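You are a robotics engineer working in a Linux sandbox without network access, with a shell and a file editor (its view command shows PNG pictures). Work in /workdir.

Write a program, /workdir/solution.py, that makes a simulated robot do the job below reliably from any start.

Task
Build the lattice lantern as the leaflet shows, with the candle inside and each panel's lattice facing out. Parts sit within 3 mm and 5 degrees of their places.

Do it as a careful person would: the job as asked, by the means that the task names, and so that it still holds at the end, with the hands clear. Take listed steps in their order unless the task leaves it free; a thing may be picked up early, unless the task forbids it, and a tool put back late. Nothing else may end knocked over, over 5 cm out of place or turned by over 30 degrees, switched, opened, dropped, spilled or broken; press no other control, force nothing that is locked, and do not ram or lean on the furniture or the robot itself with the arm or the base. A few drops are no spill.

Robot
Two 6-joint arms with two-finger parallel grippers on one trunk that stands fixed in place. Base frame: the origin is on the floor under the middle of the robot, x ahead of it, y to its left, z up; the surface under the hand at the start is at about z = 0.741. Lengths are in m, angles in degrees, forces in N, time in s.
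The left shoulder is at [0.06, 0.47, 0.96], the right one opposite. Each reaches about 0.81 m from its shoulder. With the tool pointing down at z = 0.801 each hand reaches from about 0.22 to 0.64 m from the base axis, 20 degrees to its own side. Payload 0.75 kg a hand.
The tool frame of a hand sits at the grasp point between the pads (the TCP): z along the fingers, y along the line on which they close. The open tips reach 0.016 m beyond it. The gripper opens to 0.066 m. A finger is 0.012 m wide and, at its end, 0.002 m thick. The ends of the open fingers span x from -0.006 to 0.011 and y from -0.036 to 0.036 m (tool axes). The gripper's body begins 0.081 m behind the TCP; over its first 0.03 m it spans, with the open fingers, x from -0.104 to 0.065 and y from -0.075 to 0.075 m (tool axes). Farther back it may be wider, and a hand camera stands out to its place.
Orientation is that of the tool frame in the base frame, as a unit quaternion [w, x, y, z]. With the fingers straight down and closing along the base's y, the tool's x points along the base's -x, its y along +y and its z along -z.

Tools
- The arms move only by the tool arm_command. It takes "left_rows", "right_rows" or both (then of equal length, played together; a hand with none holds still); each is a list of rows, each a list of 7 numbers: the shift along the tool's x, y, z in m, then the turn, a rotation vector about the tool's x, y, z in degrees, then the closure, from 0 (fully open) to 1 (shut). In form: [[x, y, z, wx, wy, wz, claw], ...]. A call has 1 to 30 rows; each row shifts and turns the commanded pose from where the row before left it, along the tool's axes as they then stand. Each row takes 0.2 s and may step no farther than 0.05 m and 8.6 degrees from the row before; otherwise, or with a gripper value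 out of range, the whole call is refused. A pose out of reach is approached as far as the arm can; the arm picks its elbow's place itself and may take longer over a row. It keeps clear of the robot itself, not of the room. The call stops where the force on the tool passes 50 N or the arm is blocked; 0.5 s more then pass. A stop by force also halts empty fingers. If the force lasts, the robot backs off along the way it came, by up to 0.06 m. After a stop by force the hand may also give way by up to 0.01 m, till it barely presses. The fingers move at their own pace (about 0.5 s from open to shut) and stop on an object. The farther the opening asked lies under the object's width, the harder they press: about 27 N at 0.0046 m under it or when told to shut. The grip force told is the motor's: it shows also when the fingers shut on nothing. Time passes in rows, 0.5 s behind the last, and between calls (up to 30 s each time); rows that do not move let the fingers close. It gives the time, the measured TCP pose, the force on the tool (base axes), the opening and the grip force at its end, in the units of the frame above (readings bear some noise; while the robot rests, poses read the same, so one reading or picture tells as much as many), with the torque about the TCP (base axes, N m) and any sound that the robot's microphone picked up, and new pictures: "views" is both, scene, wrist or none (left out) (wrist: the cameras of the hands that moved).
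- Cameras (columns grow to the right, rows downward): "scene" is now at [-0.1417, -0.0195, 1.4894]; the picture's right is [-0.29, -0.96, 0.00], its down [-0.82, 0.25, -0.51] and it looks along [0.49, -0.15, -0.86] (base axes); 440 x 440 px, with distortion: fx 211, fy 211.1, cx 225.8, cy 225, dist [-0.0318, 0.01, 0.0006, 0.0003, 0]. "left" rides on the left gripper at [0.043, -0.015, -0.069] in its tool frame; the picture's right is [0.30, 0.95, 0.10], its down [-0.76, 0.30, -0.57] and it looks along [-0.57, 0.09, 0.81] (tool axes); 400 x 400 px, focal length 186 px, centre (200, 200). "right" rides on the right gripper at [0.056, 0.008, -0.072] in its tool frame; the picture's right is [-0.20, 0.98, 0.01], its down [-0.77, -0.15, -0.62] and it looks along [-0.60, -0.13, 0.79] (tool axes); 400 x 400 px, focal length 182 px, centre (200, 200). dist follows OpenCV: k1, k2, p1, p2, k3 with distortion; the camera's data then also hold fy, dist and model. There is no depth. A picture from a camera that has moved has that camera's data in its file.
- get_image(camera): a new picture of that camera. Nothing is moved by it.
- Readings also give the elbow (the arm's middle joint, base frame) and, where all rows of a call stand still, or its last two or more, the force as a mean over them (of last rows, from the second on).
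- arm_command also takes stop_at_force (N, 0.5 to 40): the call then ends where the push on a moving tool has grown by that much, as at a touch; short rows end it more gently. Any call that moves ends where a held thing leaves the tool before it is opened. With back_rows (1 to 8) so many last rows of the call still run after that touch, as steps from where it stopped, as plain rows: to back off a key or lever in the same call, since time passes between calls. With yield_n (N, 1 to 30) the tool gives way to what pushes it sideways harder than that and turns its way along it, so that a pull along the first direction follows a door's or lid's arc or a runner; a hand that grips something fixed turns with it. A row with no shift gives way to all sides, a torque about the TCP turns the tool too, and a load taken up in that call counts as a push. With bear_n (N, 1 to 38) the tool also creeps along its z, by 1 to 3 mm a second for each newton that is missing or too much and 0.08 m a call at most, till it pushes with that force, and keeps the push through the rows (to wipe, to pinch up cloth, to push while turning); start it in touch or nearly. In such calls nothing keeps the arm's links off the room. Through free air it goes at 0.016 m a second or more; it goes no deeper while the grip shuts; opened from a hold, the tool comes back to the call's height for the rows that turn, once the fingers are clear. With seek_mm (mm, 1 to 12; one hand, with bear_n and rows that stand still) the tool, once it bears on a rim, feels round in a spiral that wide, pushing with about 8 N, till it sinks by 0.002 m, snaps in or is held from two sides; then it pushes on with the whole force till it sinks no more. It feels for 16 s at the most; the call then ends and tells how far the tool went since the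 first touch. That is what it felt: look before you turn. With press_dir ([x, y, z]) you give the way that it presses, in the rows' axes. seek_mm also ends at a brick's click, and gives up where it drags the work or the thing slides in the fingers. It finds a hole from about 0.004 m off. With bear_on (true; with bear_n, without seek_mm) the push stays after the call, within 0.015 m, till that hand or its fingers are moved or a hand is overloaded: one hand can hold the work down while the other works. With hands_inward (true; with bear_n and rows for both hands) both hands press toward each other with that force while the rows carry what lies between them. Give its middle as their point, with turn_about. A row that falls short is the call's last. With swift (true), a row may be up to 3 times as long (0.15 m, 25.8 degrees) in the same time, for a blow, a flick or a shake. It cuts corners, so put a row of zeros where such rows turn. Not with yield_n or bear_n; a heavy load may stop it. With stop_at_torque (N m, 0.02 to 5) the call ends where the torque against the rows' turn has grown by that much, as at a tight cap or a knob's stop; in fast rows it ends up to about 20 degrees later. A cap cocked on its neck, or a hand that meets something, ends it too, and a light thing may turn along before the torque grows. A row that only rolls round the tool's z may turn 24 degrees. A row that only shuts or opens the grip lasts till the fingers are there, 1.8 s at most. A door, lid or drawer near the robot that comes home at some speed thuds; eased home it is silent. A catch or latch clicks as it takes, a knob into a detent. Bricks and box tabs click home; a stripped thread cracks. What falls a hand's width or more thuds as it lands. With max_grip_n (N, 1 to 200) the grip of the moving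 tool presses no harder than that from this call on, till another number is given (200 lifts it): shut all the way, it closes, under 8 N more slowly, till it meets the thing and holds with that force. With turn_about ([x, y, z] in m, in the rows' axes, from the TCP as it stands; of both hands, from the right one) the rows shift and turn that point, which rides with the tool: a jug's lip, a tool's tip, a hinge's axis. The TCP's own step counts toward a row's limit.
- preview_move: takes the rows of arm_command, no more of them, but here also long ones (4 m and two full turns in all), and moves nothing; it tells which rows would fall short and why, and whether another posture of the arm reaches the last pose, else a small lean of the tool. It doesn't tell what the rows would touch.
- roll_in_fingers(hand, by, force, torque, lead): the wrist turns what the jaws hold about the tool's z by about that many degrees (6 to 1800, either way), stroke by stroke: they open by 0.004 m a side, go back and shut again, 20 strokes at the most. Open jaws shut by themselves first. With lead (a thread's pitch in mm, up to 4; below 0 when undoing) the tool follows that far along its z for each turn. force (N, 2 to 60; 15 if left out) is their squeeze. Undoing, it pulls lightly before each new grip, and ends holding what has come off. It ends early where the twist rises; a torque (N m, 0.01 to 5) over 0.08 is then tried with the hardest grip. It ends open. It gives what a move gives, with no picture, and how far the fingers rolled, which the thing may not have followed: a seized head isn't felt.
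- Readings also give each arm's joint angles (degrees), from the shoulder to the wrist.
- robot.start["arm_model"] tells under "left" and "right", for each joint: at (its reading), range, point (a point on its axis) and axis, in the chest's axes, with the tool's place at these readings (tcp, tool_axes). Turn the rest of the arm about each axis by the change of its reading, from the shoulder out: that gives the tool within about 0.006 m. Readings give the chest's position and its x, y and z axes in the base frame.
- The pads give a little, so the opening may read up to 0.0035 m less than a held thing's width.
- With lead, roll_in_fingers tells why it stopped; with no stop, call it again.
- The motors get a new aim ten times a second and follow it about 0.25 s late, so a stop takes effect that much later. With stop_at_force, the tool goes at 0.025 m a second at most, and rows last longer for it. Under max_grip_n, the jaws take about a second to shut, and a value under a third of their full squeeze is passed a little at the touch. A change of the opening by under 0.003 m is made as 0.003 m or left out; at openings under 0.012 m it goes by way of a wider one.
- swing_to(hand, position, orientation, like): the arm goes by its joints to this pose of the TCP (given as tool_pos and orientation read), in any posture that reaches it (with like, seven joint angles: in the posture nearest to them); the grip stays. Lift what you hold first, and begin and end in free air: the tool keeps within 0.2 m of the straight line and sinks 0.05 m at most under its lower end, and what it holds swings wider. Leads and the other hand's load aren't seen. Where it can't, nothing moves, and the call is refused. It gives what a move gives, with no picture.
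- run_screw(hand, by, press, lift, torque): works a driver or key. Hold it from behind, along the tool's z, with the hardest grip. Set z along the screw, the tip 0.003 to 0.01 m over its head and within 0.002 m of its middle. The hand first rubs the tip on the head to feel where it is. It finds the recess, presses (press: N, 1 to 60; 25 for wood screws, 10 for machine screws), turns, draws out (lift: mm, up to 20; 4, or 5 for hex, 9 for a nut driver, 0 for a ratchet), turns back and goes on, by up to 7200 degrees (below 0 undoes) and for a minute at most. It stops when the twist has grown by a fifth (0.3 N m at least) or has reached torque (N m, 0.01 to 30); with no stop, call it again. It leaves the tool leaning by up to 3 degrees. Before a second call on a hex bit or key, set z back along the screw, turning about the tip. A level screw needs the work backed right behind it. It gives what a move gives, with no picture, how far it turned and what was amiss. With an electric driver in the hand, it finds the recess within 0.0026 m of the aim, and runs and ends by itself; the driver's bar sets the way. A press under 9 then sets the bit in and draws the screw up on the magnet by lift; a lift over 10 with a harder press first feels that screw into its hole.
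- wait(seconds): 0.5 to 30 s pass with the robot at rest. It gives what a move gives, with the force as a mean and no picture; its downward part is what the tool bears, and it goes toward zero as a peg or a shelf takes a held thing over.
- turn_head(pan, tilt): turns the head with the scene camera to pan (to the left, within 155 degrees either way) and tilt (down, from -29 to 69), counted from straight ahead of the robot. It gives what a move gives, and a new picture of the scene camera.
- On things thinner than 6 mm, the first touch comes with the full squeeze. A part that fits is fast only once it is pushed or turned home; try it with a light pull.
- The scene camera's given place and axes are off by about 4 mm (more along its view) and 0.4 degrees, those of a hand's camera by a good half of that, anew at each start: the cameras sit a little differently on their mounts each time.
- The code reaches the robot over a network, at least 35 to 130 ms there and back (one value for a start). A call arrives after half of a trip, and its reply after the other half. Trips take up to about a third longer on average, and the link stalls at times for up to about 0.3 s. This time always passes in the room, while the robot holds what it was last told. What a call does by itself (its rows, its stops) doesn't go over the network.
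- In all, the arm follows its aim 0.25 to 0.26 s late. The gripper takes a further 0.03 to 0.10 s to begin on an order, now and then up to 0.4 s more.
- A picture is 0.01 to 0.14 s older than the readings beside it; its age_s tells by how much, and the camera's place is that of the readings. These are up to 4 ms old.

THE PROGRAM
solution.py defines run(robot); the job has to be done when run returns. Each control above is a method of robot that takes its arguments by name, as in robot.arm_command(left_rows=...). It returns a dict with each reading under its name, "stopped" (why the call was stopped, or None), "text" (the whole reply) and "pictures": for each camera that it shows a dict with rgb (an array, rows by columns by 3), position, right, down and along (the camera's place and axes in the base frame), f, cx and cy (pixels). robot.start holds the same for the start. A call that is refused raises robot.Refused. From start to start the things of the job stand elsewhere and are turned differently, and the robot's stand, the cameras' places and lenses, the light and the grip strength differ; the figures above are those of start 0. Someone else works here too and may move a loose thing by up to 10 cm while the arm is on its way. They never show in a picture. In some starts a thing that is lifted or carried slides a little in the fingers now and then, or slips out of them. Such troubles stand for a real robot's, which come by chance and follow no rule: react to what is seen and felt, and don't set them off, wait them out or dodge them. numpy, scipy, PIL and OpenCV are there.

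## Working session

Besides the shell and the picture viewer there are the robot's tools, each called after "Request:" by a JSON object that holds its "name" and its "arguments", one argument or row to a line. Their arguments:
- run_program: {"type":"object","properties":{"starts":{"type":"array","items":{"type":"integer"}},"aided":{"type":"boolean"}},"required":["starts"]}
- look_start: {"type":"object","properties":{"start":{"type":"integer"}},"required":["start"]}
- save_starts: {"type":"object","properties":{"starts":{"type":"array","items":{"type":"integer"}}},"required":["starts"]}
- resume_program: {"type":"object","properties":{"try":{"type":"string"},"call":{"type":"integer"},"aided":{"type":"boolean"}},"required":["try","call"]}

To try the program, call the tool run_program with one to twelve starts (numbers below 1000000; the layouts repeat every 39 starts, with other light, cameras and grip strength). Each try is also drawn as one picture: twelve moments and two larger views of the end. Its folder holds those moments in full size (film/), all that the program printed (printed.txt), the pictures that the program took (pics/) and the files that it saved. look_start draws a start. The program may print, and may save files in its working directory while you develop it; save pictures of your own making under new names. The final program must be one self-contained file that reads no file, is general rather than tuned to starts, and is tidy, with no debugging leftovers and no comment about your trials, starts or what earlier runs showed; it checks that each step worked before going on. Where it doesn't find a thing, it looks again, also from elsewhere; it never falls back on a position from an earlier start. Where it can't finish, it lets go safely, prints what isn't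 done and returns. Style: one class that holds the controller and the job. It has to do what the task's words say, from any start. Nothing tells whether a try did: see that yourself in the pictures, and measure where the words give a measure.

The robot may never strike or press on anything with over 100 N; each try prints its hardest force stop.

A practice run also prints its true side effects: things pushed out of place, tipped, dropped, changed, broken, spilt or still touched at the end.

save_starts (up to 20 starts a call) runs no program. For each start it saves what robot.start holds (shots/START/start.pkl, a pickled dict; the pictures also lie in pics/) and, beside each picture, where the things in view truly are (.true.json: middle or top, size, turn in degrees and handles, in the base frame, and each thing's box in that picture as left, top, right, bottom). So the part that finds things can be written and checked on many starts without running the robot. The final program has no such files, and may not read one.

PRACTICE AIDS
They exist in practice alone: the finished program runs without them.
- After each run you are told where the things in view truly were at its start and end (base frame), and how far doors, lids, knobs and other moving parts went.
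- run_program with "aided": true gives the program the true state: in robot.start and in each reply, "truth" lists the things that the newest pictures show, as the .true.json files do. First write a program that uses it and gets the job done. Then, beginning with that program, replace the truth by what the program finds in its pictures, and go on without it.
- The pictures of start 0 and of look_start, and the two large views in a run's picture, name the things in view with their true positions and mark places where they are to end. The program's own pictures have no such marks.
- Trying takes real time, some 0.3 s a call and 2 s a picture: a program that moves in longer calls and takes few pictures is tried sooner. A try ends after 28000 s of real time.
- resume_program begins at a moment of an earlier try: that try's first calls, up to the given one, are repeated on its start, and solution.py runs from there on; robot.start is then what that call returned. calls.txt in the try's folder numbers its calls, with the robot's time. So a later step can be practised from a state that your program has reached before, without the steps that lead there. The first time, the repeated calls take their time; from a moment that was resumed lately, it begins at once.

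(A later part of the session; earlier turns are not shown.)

```bash
cd /workdir; ls; wc -l src/*.py; cat src/a_head.py
```

```text
dev
pics
runs
shots
solution.py
src
src_v1
src_v2
src_v3
src_v4
src_v5
start0
v
   484 src/a_head.py
   486 src/b_see.py
   398 src/c_move.py
   584 src/d_job.py
  1952 total
"""Builds the lattice lantern with two soft arms.

The parts are found in the scene picture and then tracked by their edges in the hands' pictures.
One Kalman filter holds the parts' poses, their scale, the table's height and the calibration of
both arms, so every picture also tells where the fingers truly are. Each part is picked, passed to
the other hand where the reach asks for it, measured in the fingers, fitted and checked.
"""
import itertools
from types import SimpleNamespace as Record

import cv2
import numpy as np
from scipy.optimize import linear_sum_assignment
from scipy.spatial import cKDTree
from scipy.spatial.distance import cdist
from scipy.spatial.transform import Rotation

MM, DEG = 0.001, np.pi / 180
X, Y, Z = range(3)


# ---------------------------------------------------------------------------- poses

def shift(x=0.0, y=0.0, z=0.0):
    """Pose, or array of poses, that only shifts."""
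    offset = np.stack(np.broadcast_arrays(x, y, z), -1)
    pose = np.tile(np.eye(4), offset.shape[:-1] + (1, 1))
    pose[..., :3, 3] = offset
    return pose


def turn(axis, angle):
    """Pose, or array of poses, that only turns about one axis."""
    pose = shift(np.zeros(np.shape(angle)))
    i, j = (axis + 1) % 3, (axis + 2) % 3
    pose[..., i, i] = pose[..., j, j] = np.cos(angle)
    pose[..., j, i] = np.sin(angle)
    pose[..., i, j] = -np.sin(angle)
    return pose


def twist(step):
    """Pose from six numbers: a shift and a rotation vector."""
    pose = shift(step[..., 0], step[..., 1], step[..., 2])
    pose[..., :3, :3] = Rotation.from_rotvec(step[..., 3:6]).as_matrix()
    return pose


def grown(step):
    """Pose from a twist and, as a seventh number, a share by which the thing grows."""
    pose = twist(step)
    pose[..., :3, :3] *= 1 + step[..., 6, None, None]
    return pose


def inverse(pose):
    return np.linalg.inv(pose)


def between(start, end):
    """Shift and rotation vector that lead from one pose to another, in the first one's axes."""
    step = inverse(start) @ end
    return np.concatenate([step[..., :3, 3], Rotation.from_matrix(step[..., :3, :3]).as_rotvec()], -1)


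def apply(pose, points):
    return points @ np.swapaxes(pose[..., :3, :3], -1, -2) + pose[..., None, :3, 3]


def adjoint(pose):
    """Matrix that takes a small twist from a pose's own axes to the outer ones."""
    matrix = np.kron(np.eye(2), pose[:3, :3])
    matrix[:3, 3:] = np.cross(pose[:3, 3], pose[:3, :3].T).T
    return matrix


def length(vectors):
    return np.linalg.norm(vectors, axis=-1)


def combinations(*values):
    """All combinations of the given values, as one flat array for each."""
    return [grid.ravel() for grid in np.meshgrid(*values, indexing="ij")]


def spread(millimetres, degrees):
    """Standard deviations of a twist."""
    return np.r_[np.broadcast_to(millimetres, 3) * MM, np.broadcast_to(degrees, 3) * DEG]


def nearest(pose, poses):
    return length(between(pose, poses) / spread(1, 1)).argmin()


def thinned(items, most):
    return items[::len(items) // most + 1]


# ---------------------------------------------------------------------------- boxes

def box(width, depth, bottom, top, x=0.0, y=0.0):
    """Lowest and highest corner of a box that is given in millimetres."""
    return np.array([[x - width / 2, y - depth / 2, bottom], [x + width / 2, y + depth / 2, top]]) * MM


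def box_points(bounds, pitch):
    """Points on the faces of a box, its corners among them."""
    lines = [np.linspace(low, high, int((high - low) / pitch) + 2) for low, high in bounds.T]
    points = np.column_stack(combinations(*lines))
    return points[((points == bounds[0]) | (points == bounds[1])).any(1)]


def box_distance(points, bounds):
    """Distance of points from a box, below zero inside it."""
    outside = np.maximum(bounds[0] - points, points - bounds[1])
    return length(np.maximum(outside, 0)) + np.minimum(outside.max(-1), 0)


def gaps(centres, radii, obstacles, enough=0.04):
    """Least distance of each set of balls from the obstacles, which are pairs of a pose and a box."""
    flat, flat_radii = centres.reshape(-1, 3), np.broadcast_to(radii, centres.shape[:-1]).ravel()
    least = np.full(len(flat), enough)
    for pose, bounds in obstacles:
        corners = apply(pose, box_points(bounds, 9))
        low, high = corners.min(0) - enough - radii.max(), corners.max(0) + enough + radii.max()
        near = np.flatnonzero((flat[:, Z] < high[Z]) & (flat[:, Y] > low[Y]) & (flat[:, Y] < high[Y]))
        distance = box_distance(apply(inverse(pose), flat[near]), bounds) - flat_radii[near]
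        least[near] = np.minimum(least[near], distance)
    return least.reshape(centres.shape[:-1]).min(-1)


def hidden(points, eyes, pose, boxes):
    """Tells for each point whether the boxes at this pose block its line of sight."""
    def blocked(starts, rays, bounds):
        near = (bounds[:, 0] + 0.1 * MM - starts[:, None]) / rays[:, None]
        far = (bounds[:, 1] - 0.1 * MM - starts[:, None]) / rays[:, None]
        return (np.minimum(near, far).max(-1).clip(0) < np.maximum(near, far).min(-1).clip(None, 1)).any(1)

    starts = apply(inverse(pose), points)
    rays = (eyes - points) @ pose[:3, :3] + 1e-12
    hit = blocked(starts, rays, np.array([[boxes[:, 0].min(0), boxes[:, 1].max(0)]]))
    if hit.any():
        hit[hit] = blocked(starts[hit], rays[hit], boxes)
    return hit


# ---------------------------------------------------------------------------- the robot

SIDE = {"left": 1, "right": -1}
AXES = (Z, Y, Y, X, Y, X)
UPPER_ARM, ELBOW_OFFSET, FOREARM, HAND = 0.3, 0.05955, 0.3, 0.1998
LOWEST = np.array([-170, -98, 23, -168, 14, -171]) * DEG
HIGHEST = np.array([170, 67, 170, 168, 122, 171]) * DEG
STOPS = LOWEST - 4 * DEG, HIGHEST + 3 * DEG
SAG = np.array([0, -1.4, -0.45, 0, -0.05, 0]) * DEG           # command less reading, mid-way
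ARM_ERRORS = np.r_[spread(4, (0.5, 0.5, 0)), np.array([1, 1, 1, 2.5, 2, 2]) * DEG,
                   spread((1.5, 1.5, 4), 0.45)]                # of an arm's shoulder, joints and camera
FRICTION = np.array([0.11, 1.14, 0.33, 0.11, 0.13, 0.13]) * DEG  # half a joint's dead band
DOWN = np.diag([-1.0, 1, -1, 1])
PINCH = shift(2.5 * MM, 0, 12 * MM)                            # where the fingertips close, from the TCP
FULL_OPENING, SHUT = 0.066, 0.003
BODY = [box(480, 1300, 0, 900, x=-70), box(400, 600, 900, 1600, x=-280),
        box(130, 130, 900, 1010, 60, 470), box(130, 130, 900, 1010, 60, -470)]  # trunk, mast and shoulders
FINGER = np.array([[-81, -20, 25, 7, 28], [-58, -24, 24, 7, 28], [-45, -28, 31, 6, 28],
                   [-30, -22, 22, 4.5, 24], [16, -3, 8.5, 0, 2]]) * MM  # z, then the spans of x and y
HAND_BOXES = [box(50, 154, -97, -72), box(60, 70, -220, -97, x=-12), box(80, 60, -140, -95, x=-80),
              box(42, 54, -92, -68, x=46)]                     # the last one is the hand's camera


def links(joints):
    """Frames of the six joints and of the tool, from the shoulder."""
    offsets = (shift(), shift(), shift(ELBOW_OFFSET, 0, UPPER_ARM) @ turn(Y, -90 * DEG),
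               shift(), shift(FOREARM), shift())
    frames = [shift()]
    for index, offset in enumerate(offsets):
        frames.append(frames[-1] @ offset @ turn(AXES[index], joints[..., index]))
    return frames[1:] + [frames[-1] @ shift(HAND) @ turn(Y, 90 * DEG)]


def solve_links(tool):
    """Joint angles, elbow up, for tool poses from the shoulder; too far a pose stretches the arm."""
    wrist = tool[..., :3, 3] - HAND * tool[..., :3, 2]
    upper, bend = np.hypot(UPPER_ARM, ELBOW_OFFSET), np.arctan2(ELBOW_OFFSET, UPPER_ARM)
    span = length(wrist)
    at_shoulder = np.arccos(np.clip((upper ** 2 + span ** 2 - FOREARM ** 2) / (2 * upper * span), -1, 1))
    elbow = np.arccos(np.clip((span ** 2 - upper ** 2 - FOREARM ** 2) / (2 * upper * FOREARM), -1, 1)) + bend
    pan = np.arctan2(wrist[..., Y], wrist[..., X])
    lift = np.arctan2(length(wrist[..., :2]), wrist[..., Z]) - at_shoulder - bend
    rest = turn(Y, 90 * DEG - lift - elbow) @ turn(Z, -pan) @ tool @ turn(Y, -90 * DEG)
    return np.stack([pan, lift, elbow, np.arctan2(rest[..., 1, 0], -rest[..., 2, 0]),
                     np.arccos(np.clip(rest[..., 0, 0], -1, 1)),
                     np.arctan2(rest[..., 0, 1], rest[..., 0, 2])], -1)


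def joint_twists(frames):
    return np.column_stack([adjoint(frame)[:, 3 + axis] for frame, axis in zip(frames, AXES)])


def strain(joints):
    """Cost of a posture: it grows toward the joints' limits and is infinite past them."""
    room = np.minimum(joints - LOWEST, HIGHEST - joints)
    ease = np.array([10, 10, 35, 15, 15, 10]) * DEG
    return np.where((room > 0).all(-1), 2 * ((1 - room / ease).clip(0) ** 2).sum(-1), np.inf)


def finger_span(z):
    """A finger's least and greatest x, and its least and greatest distance from its pad, at this z."""
    return [np.interp(z, FINGER[:, 0], column) for column in FINGER.T[1:]]


def hand_boxes(opening):
    """The hand as boxes that can block a view."""
    z = np.array([-72, -58, -45, -32, -21, -11, -3, 4, 10, 16]) * MM
    x0, x1, y0, y1 = finger_span(z)
    slices = np.moveaxis([[x0, opening / 2 + y0, z], [x1, opening / 2 + y1, z]], -1, 0)
    finger = np.stack([np.minimum(slices[1:, 0], slices[:-1, 0]) - 1.5 * MM,
                       np.maximum(slices[1:, 1], slices[:-1, 1]) + 1.5 * MM], 1)
    return np.concatenate([finger, np.sort(finger * [1, -1, 1], 1), HAND_BOXES])


def hand_balls(opening, pitch=0.022):
    """The hand, with the space between its fingers, as balls that must keep clear of things: centres and radii."""
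    fingers = []
    for z in np.arange(0.016, -0.065, -0.75 * pitch):
        x0, x1, _, y1 = finger_span(z)
        outline = box_points(np.array([[x0, -opening / 2 - y1], [x1, opening / 2 + y1]]), pitch)
        fingers.extend(np.insert(outline, Z, z, axis=1))
    body = np.vstack([box_points(bounds + [[0.011], [-0.011]], 0.04) for bounds in HAND_BOXES])
    return np.vstack([fingers, body]), np.r_[np.zeros(len(fingers)), np.full(len(body), 0.02)]


# ---------------------------------------------------------------------------- the parts

def carve(solids, cuts=(), rings=()):
    """Shape of boxes less cuts, with round edges added.

    Its edges are rows, 2 mm apart, of: place, direction, the normals of both faces, edge number.
    """
    solids, cuts, unit = np.array(solids), np.reshape(cuts, (-1, 2, 3)), np.eye(3)
    grid = [np.unique(np.concatenate([solids, cuts])[:, :, axis].round(6)) for axis in range(3)]
    cells = np.stack(np.meshgrid(*[(line[1:] + line[:-1]) / 2 for line in grid], indexing="ij"), -1)
    full = np.zeros(cells.shape[:3], bool)
    for index, bounds in enumerate([*solids, *cuts]):
        full[box_distance(cells, bounds) < 0] = index < len(solids)
    edges = []
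    for a, b, c in ((X, Y, Z), (Y, Z, X), (Z, X, Y)):
        padded = np.pad(full.transpose(a, b, c), ((0, 0), (1, 1), (1, 1)))
        for j, k, u, v in itertools.product(range(len(grid[b])), range(len(grid[c])), (0, 1), (0, 1)):
            convex = (padded[:, j:j + 2, k:k + 2].sum((1, 2)) == 1) & padded[:, j + u, k + v]
            for low, high in grid[a][np.flatnonzero(np.diff(np.r_[0, convex, 0]))].reshape(-1, 2):
                edges.append([np.r_[unit[a] * along + unit[b] * grid[b][j] + unit[c] * grid[c][k],
                                    unit[a], unit[b] * (1 - 2 * u), unit[c] * (1 - 2 * v)]
                              for along in np.arange(low + 1.5 * MM, high - MM, 2 * MM)])
    boxes, left = [], full.copy()
    for low in np.argwhere(full):
        if left[tuple(low)]:
            high = low + 1
            for axis in (Z, Y, X):
                for end in range(high[axis] + 1, full.shape[axis] + 1):
                    if full[tuple(map(slice, low, np.where(unit[axis], end, high)))].all():
                        high[axis] = end
            left[tuple(map(slice, low, high))] = False
            boxes.append([[line[i] for line, i in zip(grid, corner)] for corner in (low, high)])
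    return shape(edges + list(rings), boxes, solids)


def ring(radius, height, outward, upward):
    """A level round edge, as four arcs."""
    arcs = np.linspace(0, 2 * np.pi, 60, endpoint=False).reshape(4, -1)
    return [[np.r_[radius * MM * c, radius * MM * s, height * MM, -s, c, 0, outward * c, outward * s, 0, 0, 0, upward]
             for c, s in zip(np.cos(arc), np.sin(arc))] for arc in arcs]


def shape(edges, boxes, hulls):
    """A shape has edges to track, boxes that block the view and hulls to keep clear of."""
    rows = [np.r_[row, number] for number, edge in enumerate(edges) for row in edge]
    return Record(edges=np.array(rows), boxes=np.array(boxes), hulls=np.array(hulls))


PITCH = 52                                                     # from the lantern's middle to its posts, mm
ROLLS, TUMBLES, QUARTERS = (turn(axis, np.arange(4) * 90 * DEG) for axis in (X, Y, Z))
TWELFTHS = turn(Z, np.arange(12) * 30 * DEG)
CORNERS = ((-1, -1), (1, -1), (1, 1), (-1, 1))
RACK_SLOTS = (-84, -28, 28, 84)
POST = [box(20, 20, 12, 122), box(10, 10, 0, 134)]
GROOVES = [box(5, 7, 12, 122, x=7.5), box(7, 5, 12, 122, y=7.5),
           box(5, 7, 12, 122, x=-7.5), box(7, 5, 12, 122, y=-7.5)]
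SHAPES = {
    "base": carve([box(148, 148, 0, 22)], [box(10.6, 10.6, 9, 22, PITCH * x, PITCH * y) for x, y in CORNERS],
                  ring(20.4, 22, -1, 1)),
    "holder": carve([box(120, 120, 0, 28)]),
    "rack": carve([box(110, 220, 0, 28)], [box(110, 6.8, 10, 28, y=y) for y in RACK_SLOTS]),
    "candle": shape(ring(19, 20, 1, 1) + ring(19, 0, 1, -1),
                    [box(34, 16, 0, 20), box(26, 26, 0, 20), box(16, 34, 0, 20), box(7, 7, 20, 38)],
                    [box(36, 36, 0, 20), box(8, 8, 20, 38)]),
    "post": carve(POST, GROOVES[:2]),
    "unseen post": carve(POST),
    "panel": carve([box(93, 6, 0, 109)]),
    "rail": carve([box(156, 20, 0, 14)],
                  [box(10.6, 10.6, 0, 14, x=PITCH), box(10.6, 10.6, 0, 14, x=-PITCH), box(12.8, 20, 9, 14)]),
    "handle": carve([box(168, 12, 0, 22)], [box(20.8, 12, 0, 5, x=PITCH), box(20.8, 12, 0, 5, x=-PITCH)]),
}
# Faces that differ: their distance from the middle, the half-width of their dark zone, the place of
# their light border (all mm), and the axes they lie on. The model has the dark ones on the plus side.
FACES = {"post": (10, 1.5, 6.75, (X, Y)), "panel": (3, 25, 42.5, (Y,))}
BARS = ("rail", "handle")                                      # too slim for pictures to show how they are rolled
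MISSES = 2                                                     # pictures without a part after which it is sought
CONVINCING = 0.22                                              # least edge score of a part that is really there
CERTAIN = 0.35                                                 # the same where many poses have been tried
# How much redder and how much brighter than the table each kind looks, as logarithms.
COLOURS = {"base": (0.63, -0.1), "holder": (0.42, 0.1), "rack": (0.36, 0.2), "candle": (0.23, 0.75),
           "post": (0.6, -0.7), "panel": (0.3, 0.2), "rail": (0.6, -0.1), "handle": (0.42, -0.8)}

# How each kind is taken: its width between the fingers (the second one holds after a fall) and how much wider
# they open; in how many turns about its upright axis; the heights over its seat at which it can catch, grouped
# by the strokes that pass them; and where the fingertips may end (x, y, z, and a cost). Lengths are in mm.
HANDLING = {
    "base": Record(widths=[53.6], spare=16, turns=2, ledges=[[0]], spots=[(0, -47.2, 18, 0)]),
    "rack": Record(widths=[22.6], spare=4, turns=2, ledges=[[0]], spots=[(x, -98.7, 23.5, 0) for x in (0, -30, 30)]),
    "candle": Record(widths=[37.5], spare=16, turns=24, ledges=[[5]], spots=[(0, 0, 8, 0)]),
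    "post": Record(widths=[20], spare=16, turns=4, ledges=[[12]], spots=[(0, 0, 103, 0), (0, 0, 65, 1), (0, 0, 30, 2)]),
    "panel": Record(widths=[6, 10], spare=16, turns=2, ledges=[[121], [110]],
                    spots=[(x, 0, 96, (x / 25) ** 2) for x in (0, -16, 16, -33, 33)]),
    "rail": Record(widths=[20, 14], spare=16, turns=2, ledges=[[12]],
                   spots=[(x, 0, 3, (x / 35) ** 2) for x in (-14, 14, -35, 35, -66, 66)]),
    "handle": Record(widths=[12, 22], spare=16, turns=2, ledges=[[10, 5]],
                     spots=[(x, 0, 8, (x / 35) ** 2) for x in (0, -15, 15, -30, 30, -72, 72)]),
}
ORDER = ("candle", "post", "panel", "rail", "handle")          # as on the leaflet
# The turns in which each kind can lie, and those about its middle that leave its outline much alike.
RESTS = {"candle": ROLLS[:2], "post": TUMBLES[1] @ TWELFTHS[:4], "panel": QUARTERS[:2] @ ROLLS[1],
         "rail": ROLLS, "handle": ROLLS}
LIKENESSES = {"base": QUARTERS, "holder": QUARTERS, "rack": QUARTERS[::2], "candle": QUARTERS[:1],
              "post": QUARTERS[:2] @ ROLLS[::2], "panel": TUMBLES, "rail": ROLLS, "handle": ROLLS}


def fingertips_at(places, yaws, tilts):
    """Tool poses, turned and tilted from straight down, whose fingertips reach down to these places."""
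    rise = (4 * np.cos(tilts) + 5.75 * abs(np.sin(tilts))) * MM
    return shift(*places.T) @ shift(z=rise) @ turn(Z, yaws) @ turn(Y, tilts) @ DOWN @ inverse(PINCH)


def grasps(kind, scale, all_round):
    """Tool poses, in the part's axes, at which it can be pinched from above or from all round, and their costs."""
    way, hull = HANDLING[kind], SHAPES[kind].hulls[0] * scale
    side, index, yaws, tilts = combinations(np.arange(len(LIKENESSES[kind]) if all_round else 1), np.arange(len(way.spots)),
                                            np.arange(way.turns) * 2 * np.pi / way.turns, np.arange(-72, 73, 12) * DEG)
    sides, spots, size = LIKENESSES[kind][side], np.array(way.spots)[index], hull[1] - hull[0]
    places = (spots[:, :3] * scale * MM - hull.mean(0)) * abs(size @ sides[:, :3, :3]) / size
    tools = shift(*hull.mean(0)) @ sides @ fingertips_at(places, yaws, tilts)
    corners = apply(inverse(tools), box_points(SHAPES[kind].hulls[-1] * scale, 0.02))
    fits = gaps(corners, np.zeros(1), [(shift(), bounds) for bounds in HAND_BOXES]) > 0.01
    return tools, np.where(fits, spots[:, 3] + (tilts / (36 * DEG)) ** 2, np.inf)


def slipped(grasp, tool, give):
    """The grasp nearest to a tool pose that a part gets by sliding between pads that give so much, in mm and degrees."""
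    limits = spread((np.inf, give, np.inf), (0.6 * give, np.inf, 0.6 * give))
    return grasp @ PINCH @ twist(between(grasp @ PINCH, tool @ PINCH).clip(-limits, limits)) @ inverse(PINCH)


def skewed(tools, angle, opening):
    """Tool poses that lean out of the plane of their grasps, raised so that no fingertip gets lower."""
    leaning = tools @ PINCH @ turn(X, angle) @ inverse(PINCH)
    return shift(z=(abs(leaning[..., Z, Y]) - abs(tools[..., Z, Y])).clip(0) * opening / 2) @ leaning


# ---------------------------------------------------------------------------- pictures

def develop(shot):
    """A picture without lens distortion, with its colours and a map of its edges' directions."""
    rgb, focal, centre = shot["rgb"].astype(np.float32), shot["f"], np.array([shot["cx"], shot["cy"]]) - 0.5
    if "dist" in shot:
        lens = np.array([[focal, 0, centre[0]], [0, shot["fy"], centre[1]], [0, 0, 1]])
        focal, centre = 2 * focal, 2 * centre
        plain = np.array([[focal, 0, centre[0]], [0, focal, centre[1]], [0, 0, 1]])
        size = (2 * rgb.shape[1], 2 * rgb.shape[0])
        maps = cv2.initUndistortRectifyMap(lens, np.array(shot["dist"]), None, plain, size, cv2.CV_32FC1)
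        rgb = cv2.remap(rgb, *maps, cv2.INTER_CUBIC).clip(0)
    red, green, blue = np.moveaxis(np.log(cv2.GaussianBlur(rgb, (0, 0), 0.8) + 8), -1, 0)
    colour = np.dstack([red - green, (red + green + blue) / 3, green - blue])
    weighted = colour * np.float32([1, 0.6, 0.7])
    across, down = cv2.Sobel(weighted, -1, 1, 0), cv2.Sobel(weighted, -1, 0, 1)
    xx, yy, xy = (across ** 2).sum(-1), (down ** 2).sum(-1), (across * down).sum(-1)
    peak = cv2.dilate(xx + yy, np.ones((3, 3)))
    edges = cv2.GaussianBlur(np.dstack([yy - xx, -2 * xy]) / (peak + 0.05)[..., None], (0, 0), 0.7)
    return Record(rgb=rgb, focal=focal, centre=centre, colour=colour, edges=edges)


def camera_pose(shot):
    pose = shift(*shot["position"])
    pose[:3, :3] = Rotation.from_matrix(np.column_stack([shot["right"], shot["down"], shot["along"]])).as_matrix()
    return pose


def project(picture, points):
    return points[..., :2] / points[..., 2:].clip(0.005) * picture.focal + picture.centre


def lookup(image, pixels, method=cv2.INTER_LINEAR):
    """Values of an image at a two-dimensional array of pixels."""
    return cv2.remap(image, pixels.astype(np.float32), None, method)


def in_frame(picture, pixels):
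    return ((pixels > 6) & (pixels < np.array(picture.rgb.shape[1::-1]) - 7)).all(-1)


def trace(picture, poses, edges):
    """Pixels of edge points at poses in the camera's frame, and a millimetre along each edge."""
    pixels = project(picture, apply(poses, edges[:, :3]))
    return pixels, project(picture, apply(poses, edges[:, :3] + edges[:, 3:6] * MM)) - pixels + 1e-9


def balanced(edges, most=130):
    """A choice of edge points in which long edges don't drown the short ones."""
    numbers = edges[:, 12].astype(int)
    shares = np.bincount(numbers)[numbers] ** -0.5
    shares = (shares * min(2, most / shares.sum())).clip(0, 1)
    return edges[np.diff(np.floor(np.cumsum(shares)), prepend=0) > 0]


def edge_match(picture, poses, edges):
    """How well the picture's edges follow the given ones at each pose, from -1 to 1."""
    pixels, along = trace(picture, poses, edges)
    found, u, v = lookup(picture.edges, pixels), along[..., 0], along[..., 1]
    return ((found[..., 0] * (u * u - v * v) + found[..., 1] * 2 * u * v) / (u * u + v * v)).mean(-1)


def edge_peaks(picture, pixels, normals):
    """Offsets along the normals, and strengths, of the picture's edges near the pixels."""
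    steps = np.arange(-4, 4.1, 0.5)
    lines = pixels[:, None] + steps[:, None] * normals[:, None]
    aside = normals[:, None, ::-1] * [1, -1]
    profile = sum(lookup(picture.rgb, lines + side * aside, cv2.INTER_CUBIC) for side in (-1, 0, 1)) / 3
    slope = profile[:, 2:] - profile[:, :-2]
    power = np.sqrt(slope.mean(-1) ** 2 + 6 * slope.var(-1))
    before, here, after = power[:, :-2], power[:, 1:-1], power[:, 2:]
    offsets = steps[2:-2] + (0.25 * (before - after) / np.minimum(before - 2 * here + after, -1e-6)).clip(-1, 1)
    return offsets, np.where((here > before) & (here >= after) & (here > 4), here / (here + 12), 0)


# ---------------------------------------------------------------------------- the table

CELL = 0.005
GRID_X, GRID_Y = np.arange(0.15, 0.85, CELL), np.arange(-0.7, 0.7, CELL)
GRID = (len(GRID_X), len(GRID_Y))
STAND_OFF = 0.045                                              # how far the open hand waits behind a grasp
LIFT = 0.035                                                   # how far a picked part is raised
HOVER = 0.018                                                  # how far a part waits over its seat's mouth
POISE = 0.007                                                  # the same, just before it is lowered
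ENTERED = 0.0015                                               # how far under a ledge a part has surely passed it
SLIDE = 0.012                                                  # how far a panel may slide home by itself
FINE = 0.008                                                   # spacing of the fingers' points in tight places
SKEWS = np.array([0, -10, 10, -20, 20, -31, 31, -42, 42]) * DEG  # a loose part turns into fingers that are this far off
HANDY_PLACE = np.array([0.34, -0.04])                          # where both arms work at ease
SEARCH_PLACES = [(x, y) for y in (0.12, -0.12, 0.36, -0.4) for x in (0.55, 0.3)]
WORTH_SLIDING = 4                                              # least saving for which a stand is moved
CLEARING = 2                                                   # cost of taking a part out of the way
PASSING = 5                                                    # cost of handing a part over
SPIRAL = np.array([shift(*5 * MM * np.sin(angle / 4) * np.array([np.cos(angle), np.sin(angle)]))
                   for angle in np.linspace(0, 4 * np.pi, 25)])  # how a part is rubbed round till it drops in
MEETINGS = np.vstack([shift(x, y, 0.91) @ TWELFTHS for x, y in ((0.27, 0), (0.33, 0.08), (0.33, -0.08))])
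ON_TABLE = spread((1, 1, 0), (0, 0, 0.6))                      # the ways in which a thing on the table can move
PLAY = {"rack": spread((1.5, 0.4, 0.3), (1.2, 0.2, 0.4)), "holder": spread((0.7, 0.7, 0.3), (0.3, 0.3, 11)),
        "base": spread((1.5, 1.5, 4), 1.5)}                    # how loosely a part sits in each of these
SEATED = spread((0.3, 0.3, 0.2), (0.15, 0.15, 0.8))            # how near its seat a fitted part is
PATIENCE = 16                                                  # troubles after which the job is given up


def hulls_of(mask, least):
    """Convex hulls of a mask's patches that have at least so many cells."""
    filled = np.zeros(mask.shape, np.uint8)
    mask = cv2.morphologyEx(mask.astype(np.uint8), cv2.MORPH_OPEN, np.ones((3, 3)))
    for contour in cv2.findContours(mask, cv2.RETR_EXTERNAL, cv2.CHAIN_APPROX_SIMPLE)[0]:
        if cv2.contourArea(contour) >= least:
            cv2.fillConvexPoly(filled, cv2.convexHull(contour), 1)
    return filled


def distance_from(mask):
    """Distance of each cell from a mask, below zero inside it."""
    outside, inside = (cv2.distanceTransform(cells, cv2.DIST_L2, 5).clip(0, 200) for cells in (1 - mask, mask))
    return (outside - inside) * CELL
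```

```bash
cd /workdir; cat src/c_move.py
```

```text
    # ------------------------------------------------------------------------ moving

    def follow(self, arm, path, pace=0.03):
        """Moves on from the last aim through joint readings, taking up each joint's dead band where it turns back."""
        commands = [arm.aim + SAG + arm.slack]
        for joints in path:
            change = joints - arm.aim
            arm.slack = np.where(abs(change) > 0.015 * DEG, np.sign(change) * FRICTION, arm.slack)
            for command in (arm.aim + SAG + arm.slack, joints + SAG + arm.slack):
                tools = links(np.linspace(commands[-1], command, 9))[-1]
                steps = between(tools[:-1], tools[1:]).reshape(8, 2, 3)
                count = int(np.ceil(8 * (length(steps) / [pace, 7 * DEG]).max() - 1e-6))
                commands.extend(np.linspace(commands[-1], command, count + 1)[1:])
            arm.aim = joints
        tools = links(np.array(commands + 3 * commands[-1:]))[-1]
        self.send(arm, between(tools[:-1], tools[1:]))

    def send(self, arm, steps):
        rows = np.column_stack([steps[:, :3], steps[:, 3:] / DEG, np.full(len(steps), arm.closure)]).tolist()
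        for first in range(0, len(rows), 30):
            reply = self.robot.arm_command(**{f"{arm.name}_rows": rows[first:first + 30]})
            self.read(reply)
            if reply["stopped"]:
                arm.aim, arm.slack = arm.joints, -SAG
                raise RuntimeError(f"the {arm.name} arm was stopped: {reply['stopped']}")

    def set_opening(self, arm, opening):
        closure = float(np.clip(1 - opening / FULL_OPENING, 0, 1))
        if closure != arm.closure:
            arm.closure = closure
            self.send(arm, np.zeros((5, 6)))

    def glide(self, arm, tools, pace=0.012, catch_up=0.75):
        """Moves the tool in straight lines through these poses, making up this share of what it has lagged.

        Without catching up, the push stays bounded while the tool touches something.
        """
        arm.aim = arm.aim + catch_up * (arm.joints - arm.aim)
        last, path = self.tool(arm, arm.aim), []
        for tool in np.reshape(tools, (-1, 4, 4)):
            step = between(last, tool)
            shares = np.linspace(0, 1, int(length(step[:3]) / pace) + 2)[1:, None]
            path.extend(self.solve(arm, last @ twist(shares * step)))
            last = tool
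        if abs(np.diff([arm.joints] + path, axis=0)).max() > 40 * DEG:
            raise RuntimeError(f"the {arm.name} arm cannot follow a straight line here")
        self.follow(arm, np.clip(path, *STOPS), pace * 1.5)

    def settle(self, arm, tool, point, tolerance):
        """Corrects the tool's pose till a point of the room that rides with it is near enough, or it is blocked."""
        riding, lag = apply(inverse(tool), point[None]), 0
        for attempt in range(12):
            self.glide(arm, tool)
            error = apply(self.tool(arm), riding)[0] - point
            lag += error * (attempt > 0)
            if length(error * [1, 1, 0.6]) < tolerance * 1.12 ** attempt or length(lag) > 0.012:
                return

    def obstacles(self, arm=None, skip=()):
        """Boxes that an arm must keep clear of: the resting parts, the robot's body and the other arm."""
        boxes = [(self.pose(part), bounds) for part in self.located() for bounds in self.hulls(part)
                 if part not in skip and (not part.arm or arm and part.arm is not arm)]
        if arm:
            boxes += self.arm_boxes(self.other(arm), self.other(arm).joints)
        return boxes + [(shift(), bounds) for bounds in BODY]

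    def arm_boxes(self, arm, joints):
        frames, span = arm.stand @ links(joints + arm.offsets), arm.opening / MM
        hand = HAND_BOXES + [box(60, 58 + span, -81, -20), box(38, 38 + span, -20, 16)]
        return [(frames[-1], bounds) for bounds in hand] + [(frames[3], box(380, 90, -45, 45, x=150))]

    @staticmethod
    def on_map(values, points):
        """Values of a map of the table top under these points."""
        cells = (points[..., 1::-1] - [GRID_Y[0], GRID_X[0]]) / CELL
        return lookup(values, cells.clip(0, np.array(GRID[::-1]) - 1))

    def room_gaps(self, centres, radii):
        """Least distance of each set of balls from the table and the foreign things on it."""
        low, tall = np.moveaxis(self.on_map(self.room.distances, centres), -1, 0)
        height = centres[..., Z] - self.table
        low, tall = np.maximum(low, height - 0.08), np.maximum(tall + 0.25 * height, height - 0.31)
        return (np.minimum(height, np.minimum(low, tall)) - radii).min(-1)

    def clearance(self, arm, joints, hand, obstacles, load=None):
        """Least distance of the forearm, the hand and its load from everything, for each posture."""
        frames = [arm.stand @ frame for frame in links(joints + arm.offsets)]
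        centres, radii = hand
        if load:
            carried = apply(load.local, np.vstack([box_points(bounds, 0.025) for bounds in self.hulls(load)]))
            centres, radii = np.vstack([centres, carried]), np.r_[radii, np.zeros(len(carried))]
        forearm = np.linspace(0.1, FOREARM, 5)[:, None] * [1, 0, 0]
        centres = np.concatenate([apply(frames[-1], centres), apply(frames[3], forearm)], -2)
        radii = np.r_[radii, np.full(len(forearm), 0.045)]
        return np.minimum(gaps(centres, radii, obstacles), self.room_gaps(centres, radii))

    def travel(self, arm, *goals):
        """Brings the arm to the first of these postures to which there is a free way."""
        for goal in goals:
            if abs(goal - arm.joints).max() < 0.5 * DEG:
                return
            spare, way = self.way_to(arm, goal)
            if spare > (-0.012 if goal is goals[-1] else -0.005):
                arm.aim = arm.joints
                self.follow(arm, way)
                return
        raise RuntimeError(f"the {arm.name} arm finds no free way")

    def way_to(self, arm, goal):
        """The shortest of some ways that keeps clear of everything, or else the clearest: its room to spare, and it."""
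        start, home, up = arm.joints, self.parked(arm), np.array([0, -DEG, 0, 0, 0, 0])
        ways = [[]] + [[start + up * a, goal + up * b] for a, b in itertools.product((2, 8, 16, 28), repeat=2)]
        ways += [[start + up * rise, home, goal + up * rise] for rise in (0, 10, 25)]
        ways += [[end + up * 12 + self.random.normal(0, 12 * DEG, 6) for end in (start, goal)] for _ in range(60)]
        hand, obstacles, best = hand_balls(arm.opening), self.obstacles(arm), (-np.inf, None)
        for way in ways:
            corners = [start, *(np.clip(via, LOWEST, HIGHEST) for via in way), goal]
            path = np.vstack([np.linspace(a, b, int(abs((b - a) * [3, 3, 2, 1, 1.5, 1]).max() / (5 * DEG)) + 2)
                              for a, b in zip(corners, corners[1:])])
            gap, tips = self.clearance(arm, path, hand, obstacles, arm.part), self.tool(arm, path)[:, :3, 3]
            needed = np.minimum(*(gap[end] - 3 * MM + 0.15 * length(tips - tips[end]) for end in (0, -1)))
            spare = (gap - needed.clip(None, 0.025)).min()
            if spare > best[0]:
                best = spare, corners[1:]
            if spare >= 0:
                break
        return best

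    def parked(self, arm):
        return solve_links(shift(0.3, -0.05 * SIDE[arm.name], 0.12) @ DOWN)

    def park(self, arm):
        if abs(arm.joints - self.parked(arm)).max() > 4 * DEG:
            self.travel(arm, self.parked(arm))

    # ------------------------------------------------------------------------ looking

    def look(self, arm, leave=()):
        reply = self.robot.get_image(camera=arm.name)
        return self.observe(arm, reply["pictures"][arm.name], leave)

    def aim_camera(self, arm, points, distance, earlier=(), postures=(), keep_out=()):
        """Brings a free hand's camera to where it sees these points well.

        It avoids the directions of earlier pictures, earlier postures, and extra boxes.
        """
        target = points.mean(0)
        headings, tilts, rolls, factors = combinations(np.arange(0, 360, 20) * DEG, np.array([15, 32, 48, 62, 76]) * DEG,
                                                       np.arange(0, 360, 45) * DEG, [1, 1.25, 1.6, 2.1, 2.8])
        eyes = shift(*target) @ turn(Z, headings) @ turn(Y, tilts) @ DOWN @ turn(Z, rolls) @ shift(z=-distance * factors)
        joints = self.solve(arm, eyes @ turn(Y, 17 * DEG) @ shift(*-arm.mount[:3, 3]))
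        costs = 0.3 * strain(joints) + 4 * np.log(factors) + (tilts / DEG - 42) ** 2 / 900 + 0.1 * length(joints - arm.joints)
        for picture in earlier:
            toward = (target - picture.eye[:3, 3]) / length(target - picture.eye[:3, 3])
            costs += 6 * np.exp(-length(eyes[:, :3, Z] - toward) / 0.42)
        for posture in postures:
            costs += 3 * np.exp(-length((joints - posture) * [2, 2, 2, 1.5, 1.5, 0.7]) ** 2 / 2)
        order, obstacles, best = np.argsort(costs)[:np.isfinite(costs).sum()], self.obstacles(arm) + list(keep_out), []
        for first in range(0, len(order), 250):
            batch = order[first:first + 250]
            best.extend(batch[self.clearance(arm, joints[batch], hand_balls(FULL_OPENING), obstacles) > 0.02])
            if len(best) > 120:
                break
        if not best:
            raise RuntimeError(f"the {arm.name} hand finds no place to look from")
        other = self.other(arm)
        starts, ends = np.tile(points, (len(best), 1)), np.repeat(eyes[best, :3, 3], len(points), 0)
        blocked = np.any([hidden(starts, ends, pose, boxes)
                          for pose, boxes in self.screens() + [(self.tool(other), hand_boxes(other.opening))]], 0)
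        self.travel(arm, *joints[best][np.argsort(costs[best] + 8 * blocked.reshape(len(best), -1).mean(1))[:30:3]])
        self.set_opening(arm, FULL_OPENING)

    def outline(self, parts, most=60):
        """Some points of the room along the edges of these parts."""
        return thinned(np.vstack([self.edges_of(part, self.pose(part))[:, :3] for part in parts]), most)

    def nearest_arm(self, point):
        return min(self.arms, key=lambda arm: length(point - arm.shoulder[:3, 3]))

    def look_from_head(self):
        """Raises the hands clear of whatever may stand near them, parks them and takes the scene picture."""
        for arm in sorted(self.arms, key=lambda arm: -self.tool(arm)[Z, 3]):
            rise = self.table + 0.26 - self.tool(arm)[Z, 3]
            if rise > 0:
                self.travel(arm, self.solve(arm, shift(z=rise) @ self.tool(arm)).clip(LOWEST, HIGHEST))
            self.park(arm)
        return self.picture(self.head, self.robot.get_image(camera="scene")["pictures"]["scene"])

    def map_room(self, picture):
        """Maps the table top, the low foreign things on it and the leaflets that stand behind them."""
        colour, bare, known = self.segment(picture)
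        bare = self.table_map(picture, bare) > 0.6
        known = cv2.dilate(self.table_map(picture, known), np.ones((5, 5))) > 0
        top = cv2.erode(hulls_of(bare, 2000), np.ones((5, 5)))
        foreign = ~bare & ~known
        tall = hulls_of(foreign & (self.table_map(picture, colour)[..., 1] > 0.25) & (GRID_X[:, None] > 0.57), 300)
        low = cv2.morphologyEx(foreign * top, cv2.MORPH_OPEN, np.ones((5, 5)))
        self.room = Record(distances=np.dstack([distance_from(low), distance_from(tall)]),
                           free=distance_from(1 - top * (1 - low) * (1 - tall)))

    # ------------------------------------------------------------------------ planning

    def widths(self, part):
        """The widths that a part can have between the fingers."""
        return np.array(HANDLING[part.kind].widths[:1 + part.fallen]) * MM * self.scale

    def jaws(self, part):
        """Opening with which the fingers pass over a part."""
        return min(self.widths(part).max() + HANDLING[part.kind].spare * MM, FULL_OPENING)

    def mouth(self, kind):
        """Height over its seat at which this kind of part first meets the lantern."""
        return HANDLING[kind].ledges[0][0] * MM * self.scale

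    def lift(self, part):
        """How far a part is raised when it is picked."""
        return self.mouth(part.kind) + HOVER if part.parent is self.base else LIFT * (1 + part.fallen)

    def grasps(self, part):
        """A part's grasps and their costs; of a held part, the nearest one gives way to the true one."""
        tools, costs = grasps(part.kind, self.scale, part.fallen or part in self.stands)
        for fumble in part.fumbles:
            costs[nearest(fumble, tools)] += 2
        if part.arm:
            tools[nearest(inverse(part.local), tools)] = inverse(part.local)
        return tools, costs

    def access(self, part, poses, rise, obstacles=None, skew=0.0):
        """Cost, by pose, arm and grasp, of holding a part there, of raising it and of drawing the hand back."""
        tools, costs = self.grasps(part)
        hand = hand_balls(self.jaws(part), FINE if rise else 0.03)
        tools, table = poses[:, None] @ tools, []
        if skew:
            tools, costs = skewed(tools, skew, self.jaws(part)), costs + abs(skew) / (3 * DEG)
        for arm in self.arms:
            joints = self.solve(arm, np.array([tools, tools @ shift(z=-STAND_OFF), shift(z=rise) @ tools]))
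            cost = costs + strain(joints).max(0)
            cost[np.ptp(joints, axis=0).max(-1) > 90 * DEG] = np.inf
            for index, possible in enumerate(np.isfinite(cost)):
                if obstacles and possible.any():
                    gap = np.minimum(*(self.clearance(arm, stage[index, possible], hand, obstacles) for stage in joints[:2]))
                    cost[index, possible] += np.where(gap > MM, 2 * (1 - gap / (6 * MM)).clip(0), np.inf)
            table.append(cost)
        return np.stack(table, 1)

    def pickings(self, part):
        """Cost, by skew, arm and grasp, of picking a resting part."""
        others, skews = self.obstacles(skip=[part]), SKEWS[:1 if part.parent else None if part.kind == "panel" else 5]
        return np.vstack([self.access(part, self.pose(part)[None], self.lift(part), others, skew) for skew in skews])

    def sharing(self, part):
        """Cost, for each pair of grasps, of both hands holding the part at once."""
        key = part.kind, part.fallen
        if key not in self.shared:
            centres, radii = hand_balls(self.jaws(part))
            balls, reach = apply(grasps(part.kind, self.scale, part.fallen)[0], centres), radii + radii[:, None]
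            gap = np.zeros((len(balls), len(balls)))
            for first, second in np.argwhere(np.triu(cdist(balls.mean(1), balls.mean(1)) > 0.09)):
                gap[first, second] = gap[second, first] = (cdist(balls[first], balls[second]) - reach).min()
            self.shared[key] = np.where(gap > 0.022, 0.04 / gap.clip(0.01), np.inf)
        return self.shared[key]

    def passes(self, part):
        """Cost, for each pair of a left and a right grasp, of handing a part over, and the best pose for it."""
        others = self.obstacles(skip=[part])
        in_air = 0.3 * self.access(part, MEETINGS, 0, others)
        in_air[gaps(apply(MEETINGS, box_points(self.hulls(part)[-1], 0.02)), np.zeros(1), others) < 0.02] = np.inf
        pairs = in_air[:, 0, :, None] + in_air[:, 1, None, :]
        return pairs.min(0) + self.sharing(part) + PASSING, pairs.argmin(0)

    def routes(self, part, seats):
        """Cheapest way to bring a part to each seat, passing it between the hands as needed.

        A route has a cost, the pose on the base, the skew of the first grasp, and legs: an arm, a grasp,
        and the pose in the air at which that arm takes the part over (None for the first).
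        """
        tools, rise, others = self.grasps(part)[0], self.mouth(part.kind) + HOVER, self.obstacles(skip=[part])
        if part.arm:
            held = np.full((1, 2, len(tools)), np.inf)
            held[0, self.arms.index(part.arm), nearest(inverse(part.local), tools)] = 0
        else:
            held = 0.5 * self.pickings(part)
        stages, givers, routes = [held.min(0)], [], []
        for seat in seats:
            goals = self.pose(self.base) @ seat
            at_goals = self.access(part, goals, rise, others)
            if part.kind == "panel":
                at_goals = np.minimum(at_goals, self.access(part, goals @ shift(z=SLIDE), rise - SLIDE, others) + 3)
            at_goals += 20 * (abs(tools[:, Z, Y]) > 0.7)
            if part.kind != "candle" and not givers and (stages[0] + at_goals).min() > held.min() + at_goals.min() + PASSING:
                pairs, meetings = self.passes(part)
                for _ in range(5):
                    totals = np.array([stages[-1][1] + pairs, stages[-1][0] + pairs.T])
                    stages.append(totals.min(-1))
                    givers.append(totals.argmin(-1))
            totals = np.array(stages)[:, None] + at_goals
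            stage, goal, hand, grasp = np.unravel_index(totals.argmin(), totals.shape)
            legs = []
            for giver in givers[:stage][::-1]:
                given = giver[hand, grasp]
                legs.append((self.arms[hand], tools[grasp], MEETINGS[meetings[(given, grasp) if hand else (grasp, given)]]))
                hand, grasp = 1 - hand, given
            legs.append((self.arms[hand], tools[grasp], None))
            routes.append(Record(part=part, cost=totals.min(), seat=seat[goal], legs=legs[::-1],
                                 skew=SKEWS[held[:, hand, grasp].argmin()]))
        return routes

    def next_route(self, parts):
        """Pairs like parts with the free seats at the least cost, and gives the hardest of these routes."""
        seats = self.seats(parts[0].kind)
        routes = [self.routes(part, seats) for part in parts]
        costs = np.array([[route.cost for route in row] for row in routes]).clip(0, 100)
        costs[costs.min(1) == 100] += 3 * costs.min(0)
        chosen = [routes[row][column] for row, column in zip(*linear_sum_assignment(costs))]
        return max((route for route in chosen if route.cost < 100), key=lambda route: route.cost, default=None)

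    def seats(self, kind):
        """The free seats for this kind of part: for each, the poses on the base that fill it."""
        if kind == "candle":
            seats = (shift(z=17) @ TWELFTHS)[None]
        elif kind == "post":
            seats = QUARTERS[:, None] @ shift(-PITCH, -PITCH, 10)
        elif kind == "panel":
            seats = QUARTERS[:, None] @ shift(0, PITCH, 22)
        elif kind == "rail":
            seats = QUARTERS[:, None] @ shift(0, PITCH, 132) @ QUARTERS[::2]
        else:
            seats = QUARTERS[:2, None] @ shift(z=136) @ QUARTERS[::2]
        seats[..., :3, 3] *= MM * self.scale
        for part in self.parts:
            if part.fitted and part.kind == kind:
                seats = seats[length(seats[:, 0, :3, 3] - part.local[:3, 3]) > 0.02]
            if part.fitted and part.kind == "rail" and kind in ("rail", "handle"):
                seats = seats[(abs(seats[:, 0, :3, X] @ part.local[:3, X]) > 0.7) == (kind == "rail")]
        return seats

    def margin(self, part, poses, obstacles):
        """Distance of a part, at poses on the table, from obstacles, foreign things and the table's edge."""
        points = apply(poses, box_points(self.hulls(part)[0], 0.025))
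        return np.minimum(gaps(points, np.zeros(1), obstacles), self.on_map(self.room.free, points).min(-1) + 0.01)

    def can_slide(self, stand, places, obstacles):
        """Tells to which places a stand can slide straight, without nearing the obstacles too much."""
        pose, free = self.pose(stand), np.ones(len(places), bool)
        least, moves = min(self.margin(stand, pose[None], obstacles)[0] - MM, 0.012), between(pose, places)
        for share in np.linspace(1, 0.1, 10):
            if free.any():
                free[free] = self.margin(stand, pose @ twist(share * moves[free]), obstacles) > least
        return free

    def effort(self, stand, poses):
        """How hard the hands would find the base's seats, or the rack's panels, with it at each pose."""
        if stand is self.base:
            work = [(self.all_of(kind)[-1], seat[0], self.mouth(kind) + HOVER)
                    for kind in ("candle", "post", "panel") for seat in self.seats(kind)]
        else:
            work = [(part, part.local, LIFT) for part in self.family(stand)[1:]]
        total = 0
        for part, local, rise in work:
            far = [part in self.located() and arm is not self.nearest_arm(self.middle(part)) for arm in self.arms]
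            passing = np.multiply(far, 30 if part.kind == "candle" else PASSING)
            costs = self.access(part, poses @ local, rise).min(-1)
            total += (costs + 0.2 * costs ** 2 + passing).min(-1).clip(0, 40)
        return total

    def better_place(self, stand):
        """A slide of the base or the rack that makes the work much easier, if there is one.

        It has an arm, a grasp, the poses on its way and the loose parts that lie in that way.
        """
        pose, loose = self.pose(stand), []
        if stand is self.base:
            x, y, yaws = combinations(*[np.linspace(-0.28, 0.28, 29)] * 2, np.linspace(-45, 45, 7) * DEG)
            places = shift(x, y) @ pose @ turn(Z, yaws)
            loose = [part for part in self.located() if part not in self.stands and not (part.parent or part.arm)
                     and self.pickings(part).min() < 12]
        else:
            x, y, yaws = combinations(*[np.linspace(-0.036, 0.036, 7)] * 2, np.linspace(-23, 23, 7) * DEG)
            places = (shift(x, y, self.table) @ stand.home @ turn(Z, yaws))[np.hypot(x, y) < 0.039]
        places = places[self.can_slide(stand, places, self.obstacles(skip=self.family(stand) + loose))]
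        if not len(places):
            return None
        places = places[np.argsort(length(places[:, :2, 3] - HANDY_PLACE))]
        places = np.vstack([thinned(places[:350], 100), thinned(places[350:1500], 60)])
        moves, fixed = between(pose, places), self.obstacles(skip=self.family(stand) + loose)
        passable = [self.can_slide(stand, places, [(self.pose(part), self.hulls(part)[0])]) for part in loose]
        gains = (self.effort(stand, pose[None]) - self.effort(stand, places) - 10 * length(moves[:, :3])
                 - length(moves[:, 3:]) - 100 * (0.04 - self.margin(stand, places, fixed))
                 - sum(CLEARING * ~free for free in passable))
        for index in np.argsort(-gains)[:min(20, (gains > WORTH_SLIDING).sum())]:
            way = pose @ twist(np.linspace(0, moves[index], int(length(moves[index] / spread(25, 15))) + 2))
            in_way = [part for part, free in zip(loose, passable) if not free[index]]
            costs = self.access(stand, way, FINE, self.obstacles(skip=[stand] + in_way)).mean(0)
            if costs.min() < 7.5:
                costs += [[5 * bool(arm.part)] for arm in self.arms]
                hand, grasp = np.unravel_index(costs.argmin(), costs.shape)
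                return Record(arm=self.arms[hand], grasp=self.grasps(stand)[0][grasp], way=way, in_way=in_way)
        return None
```

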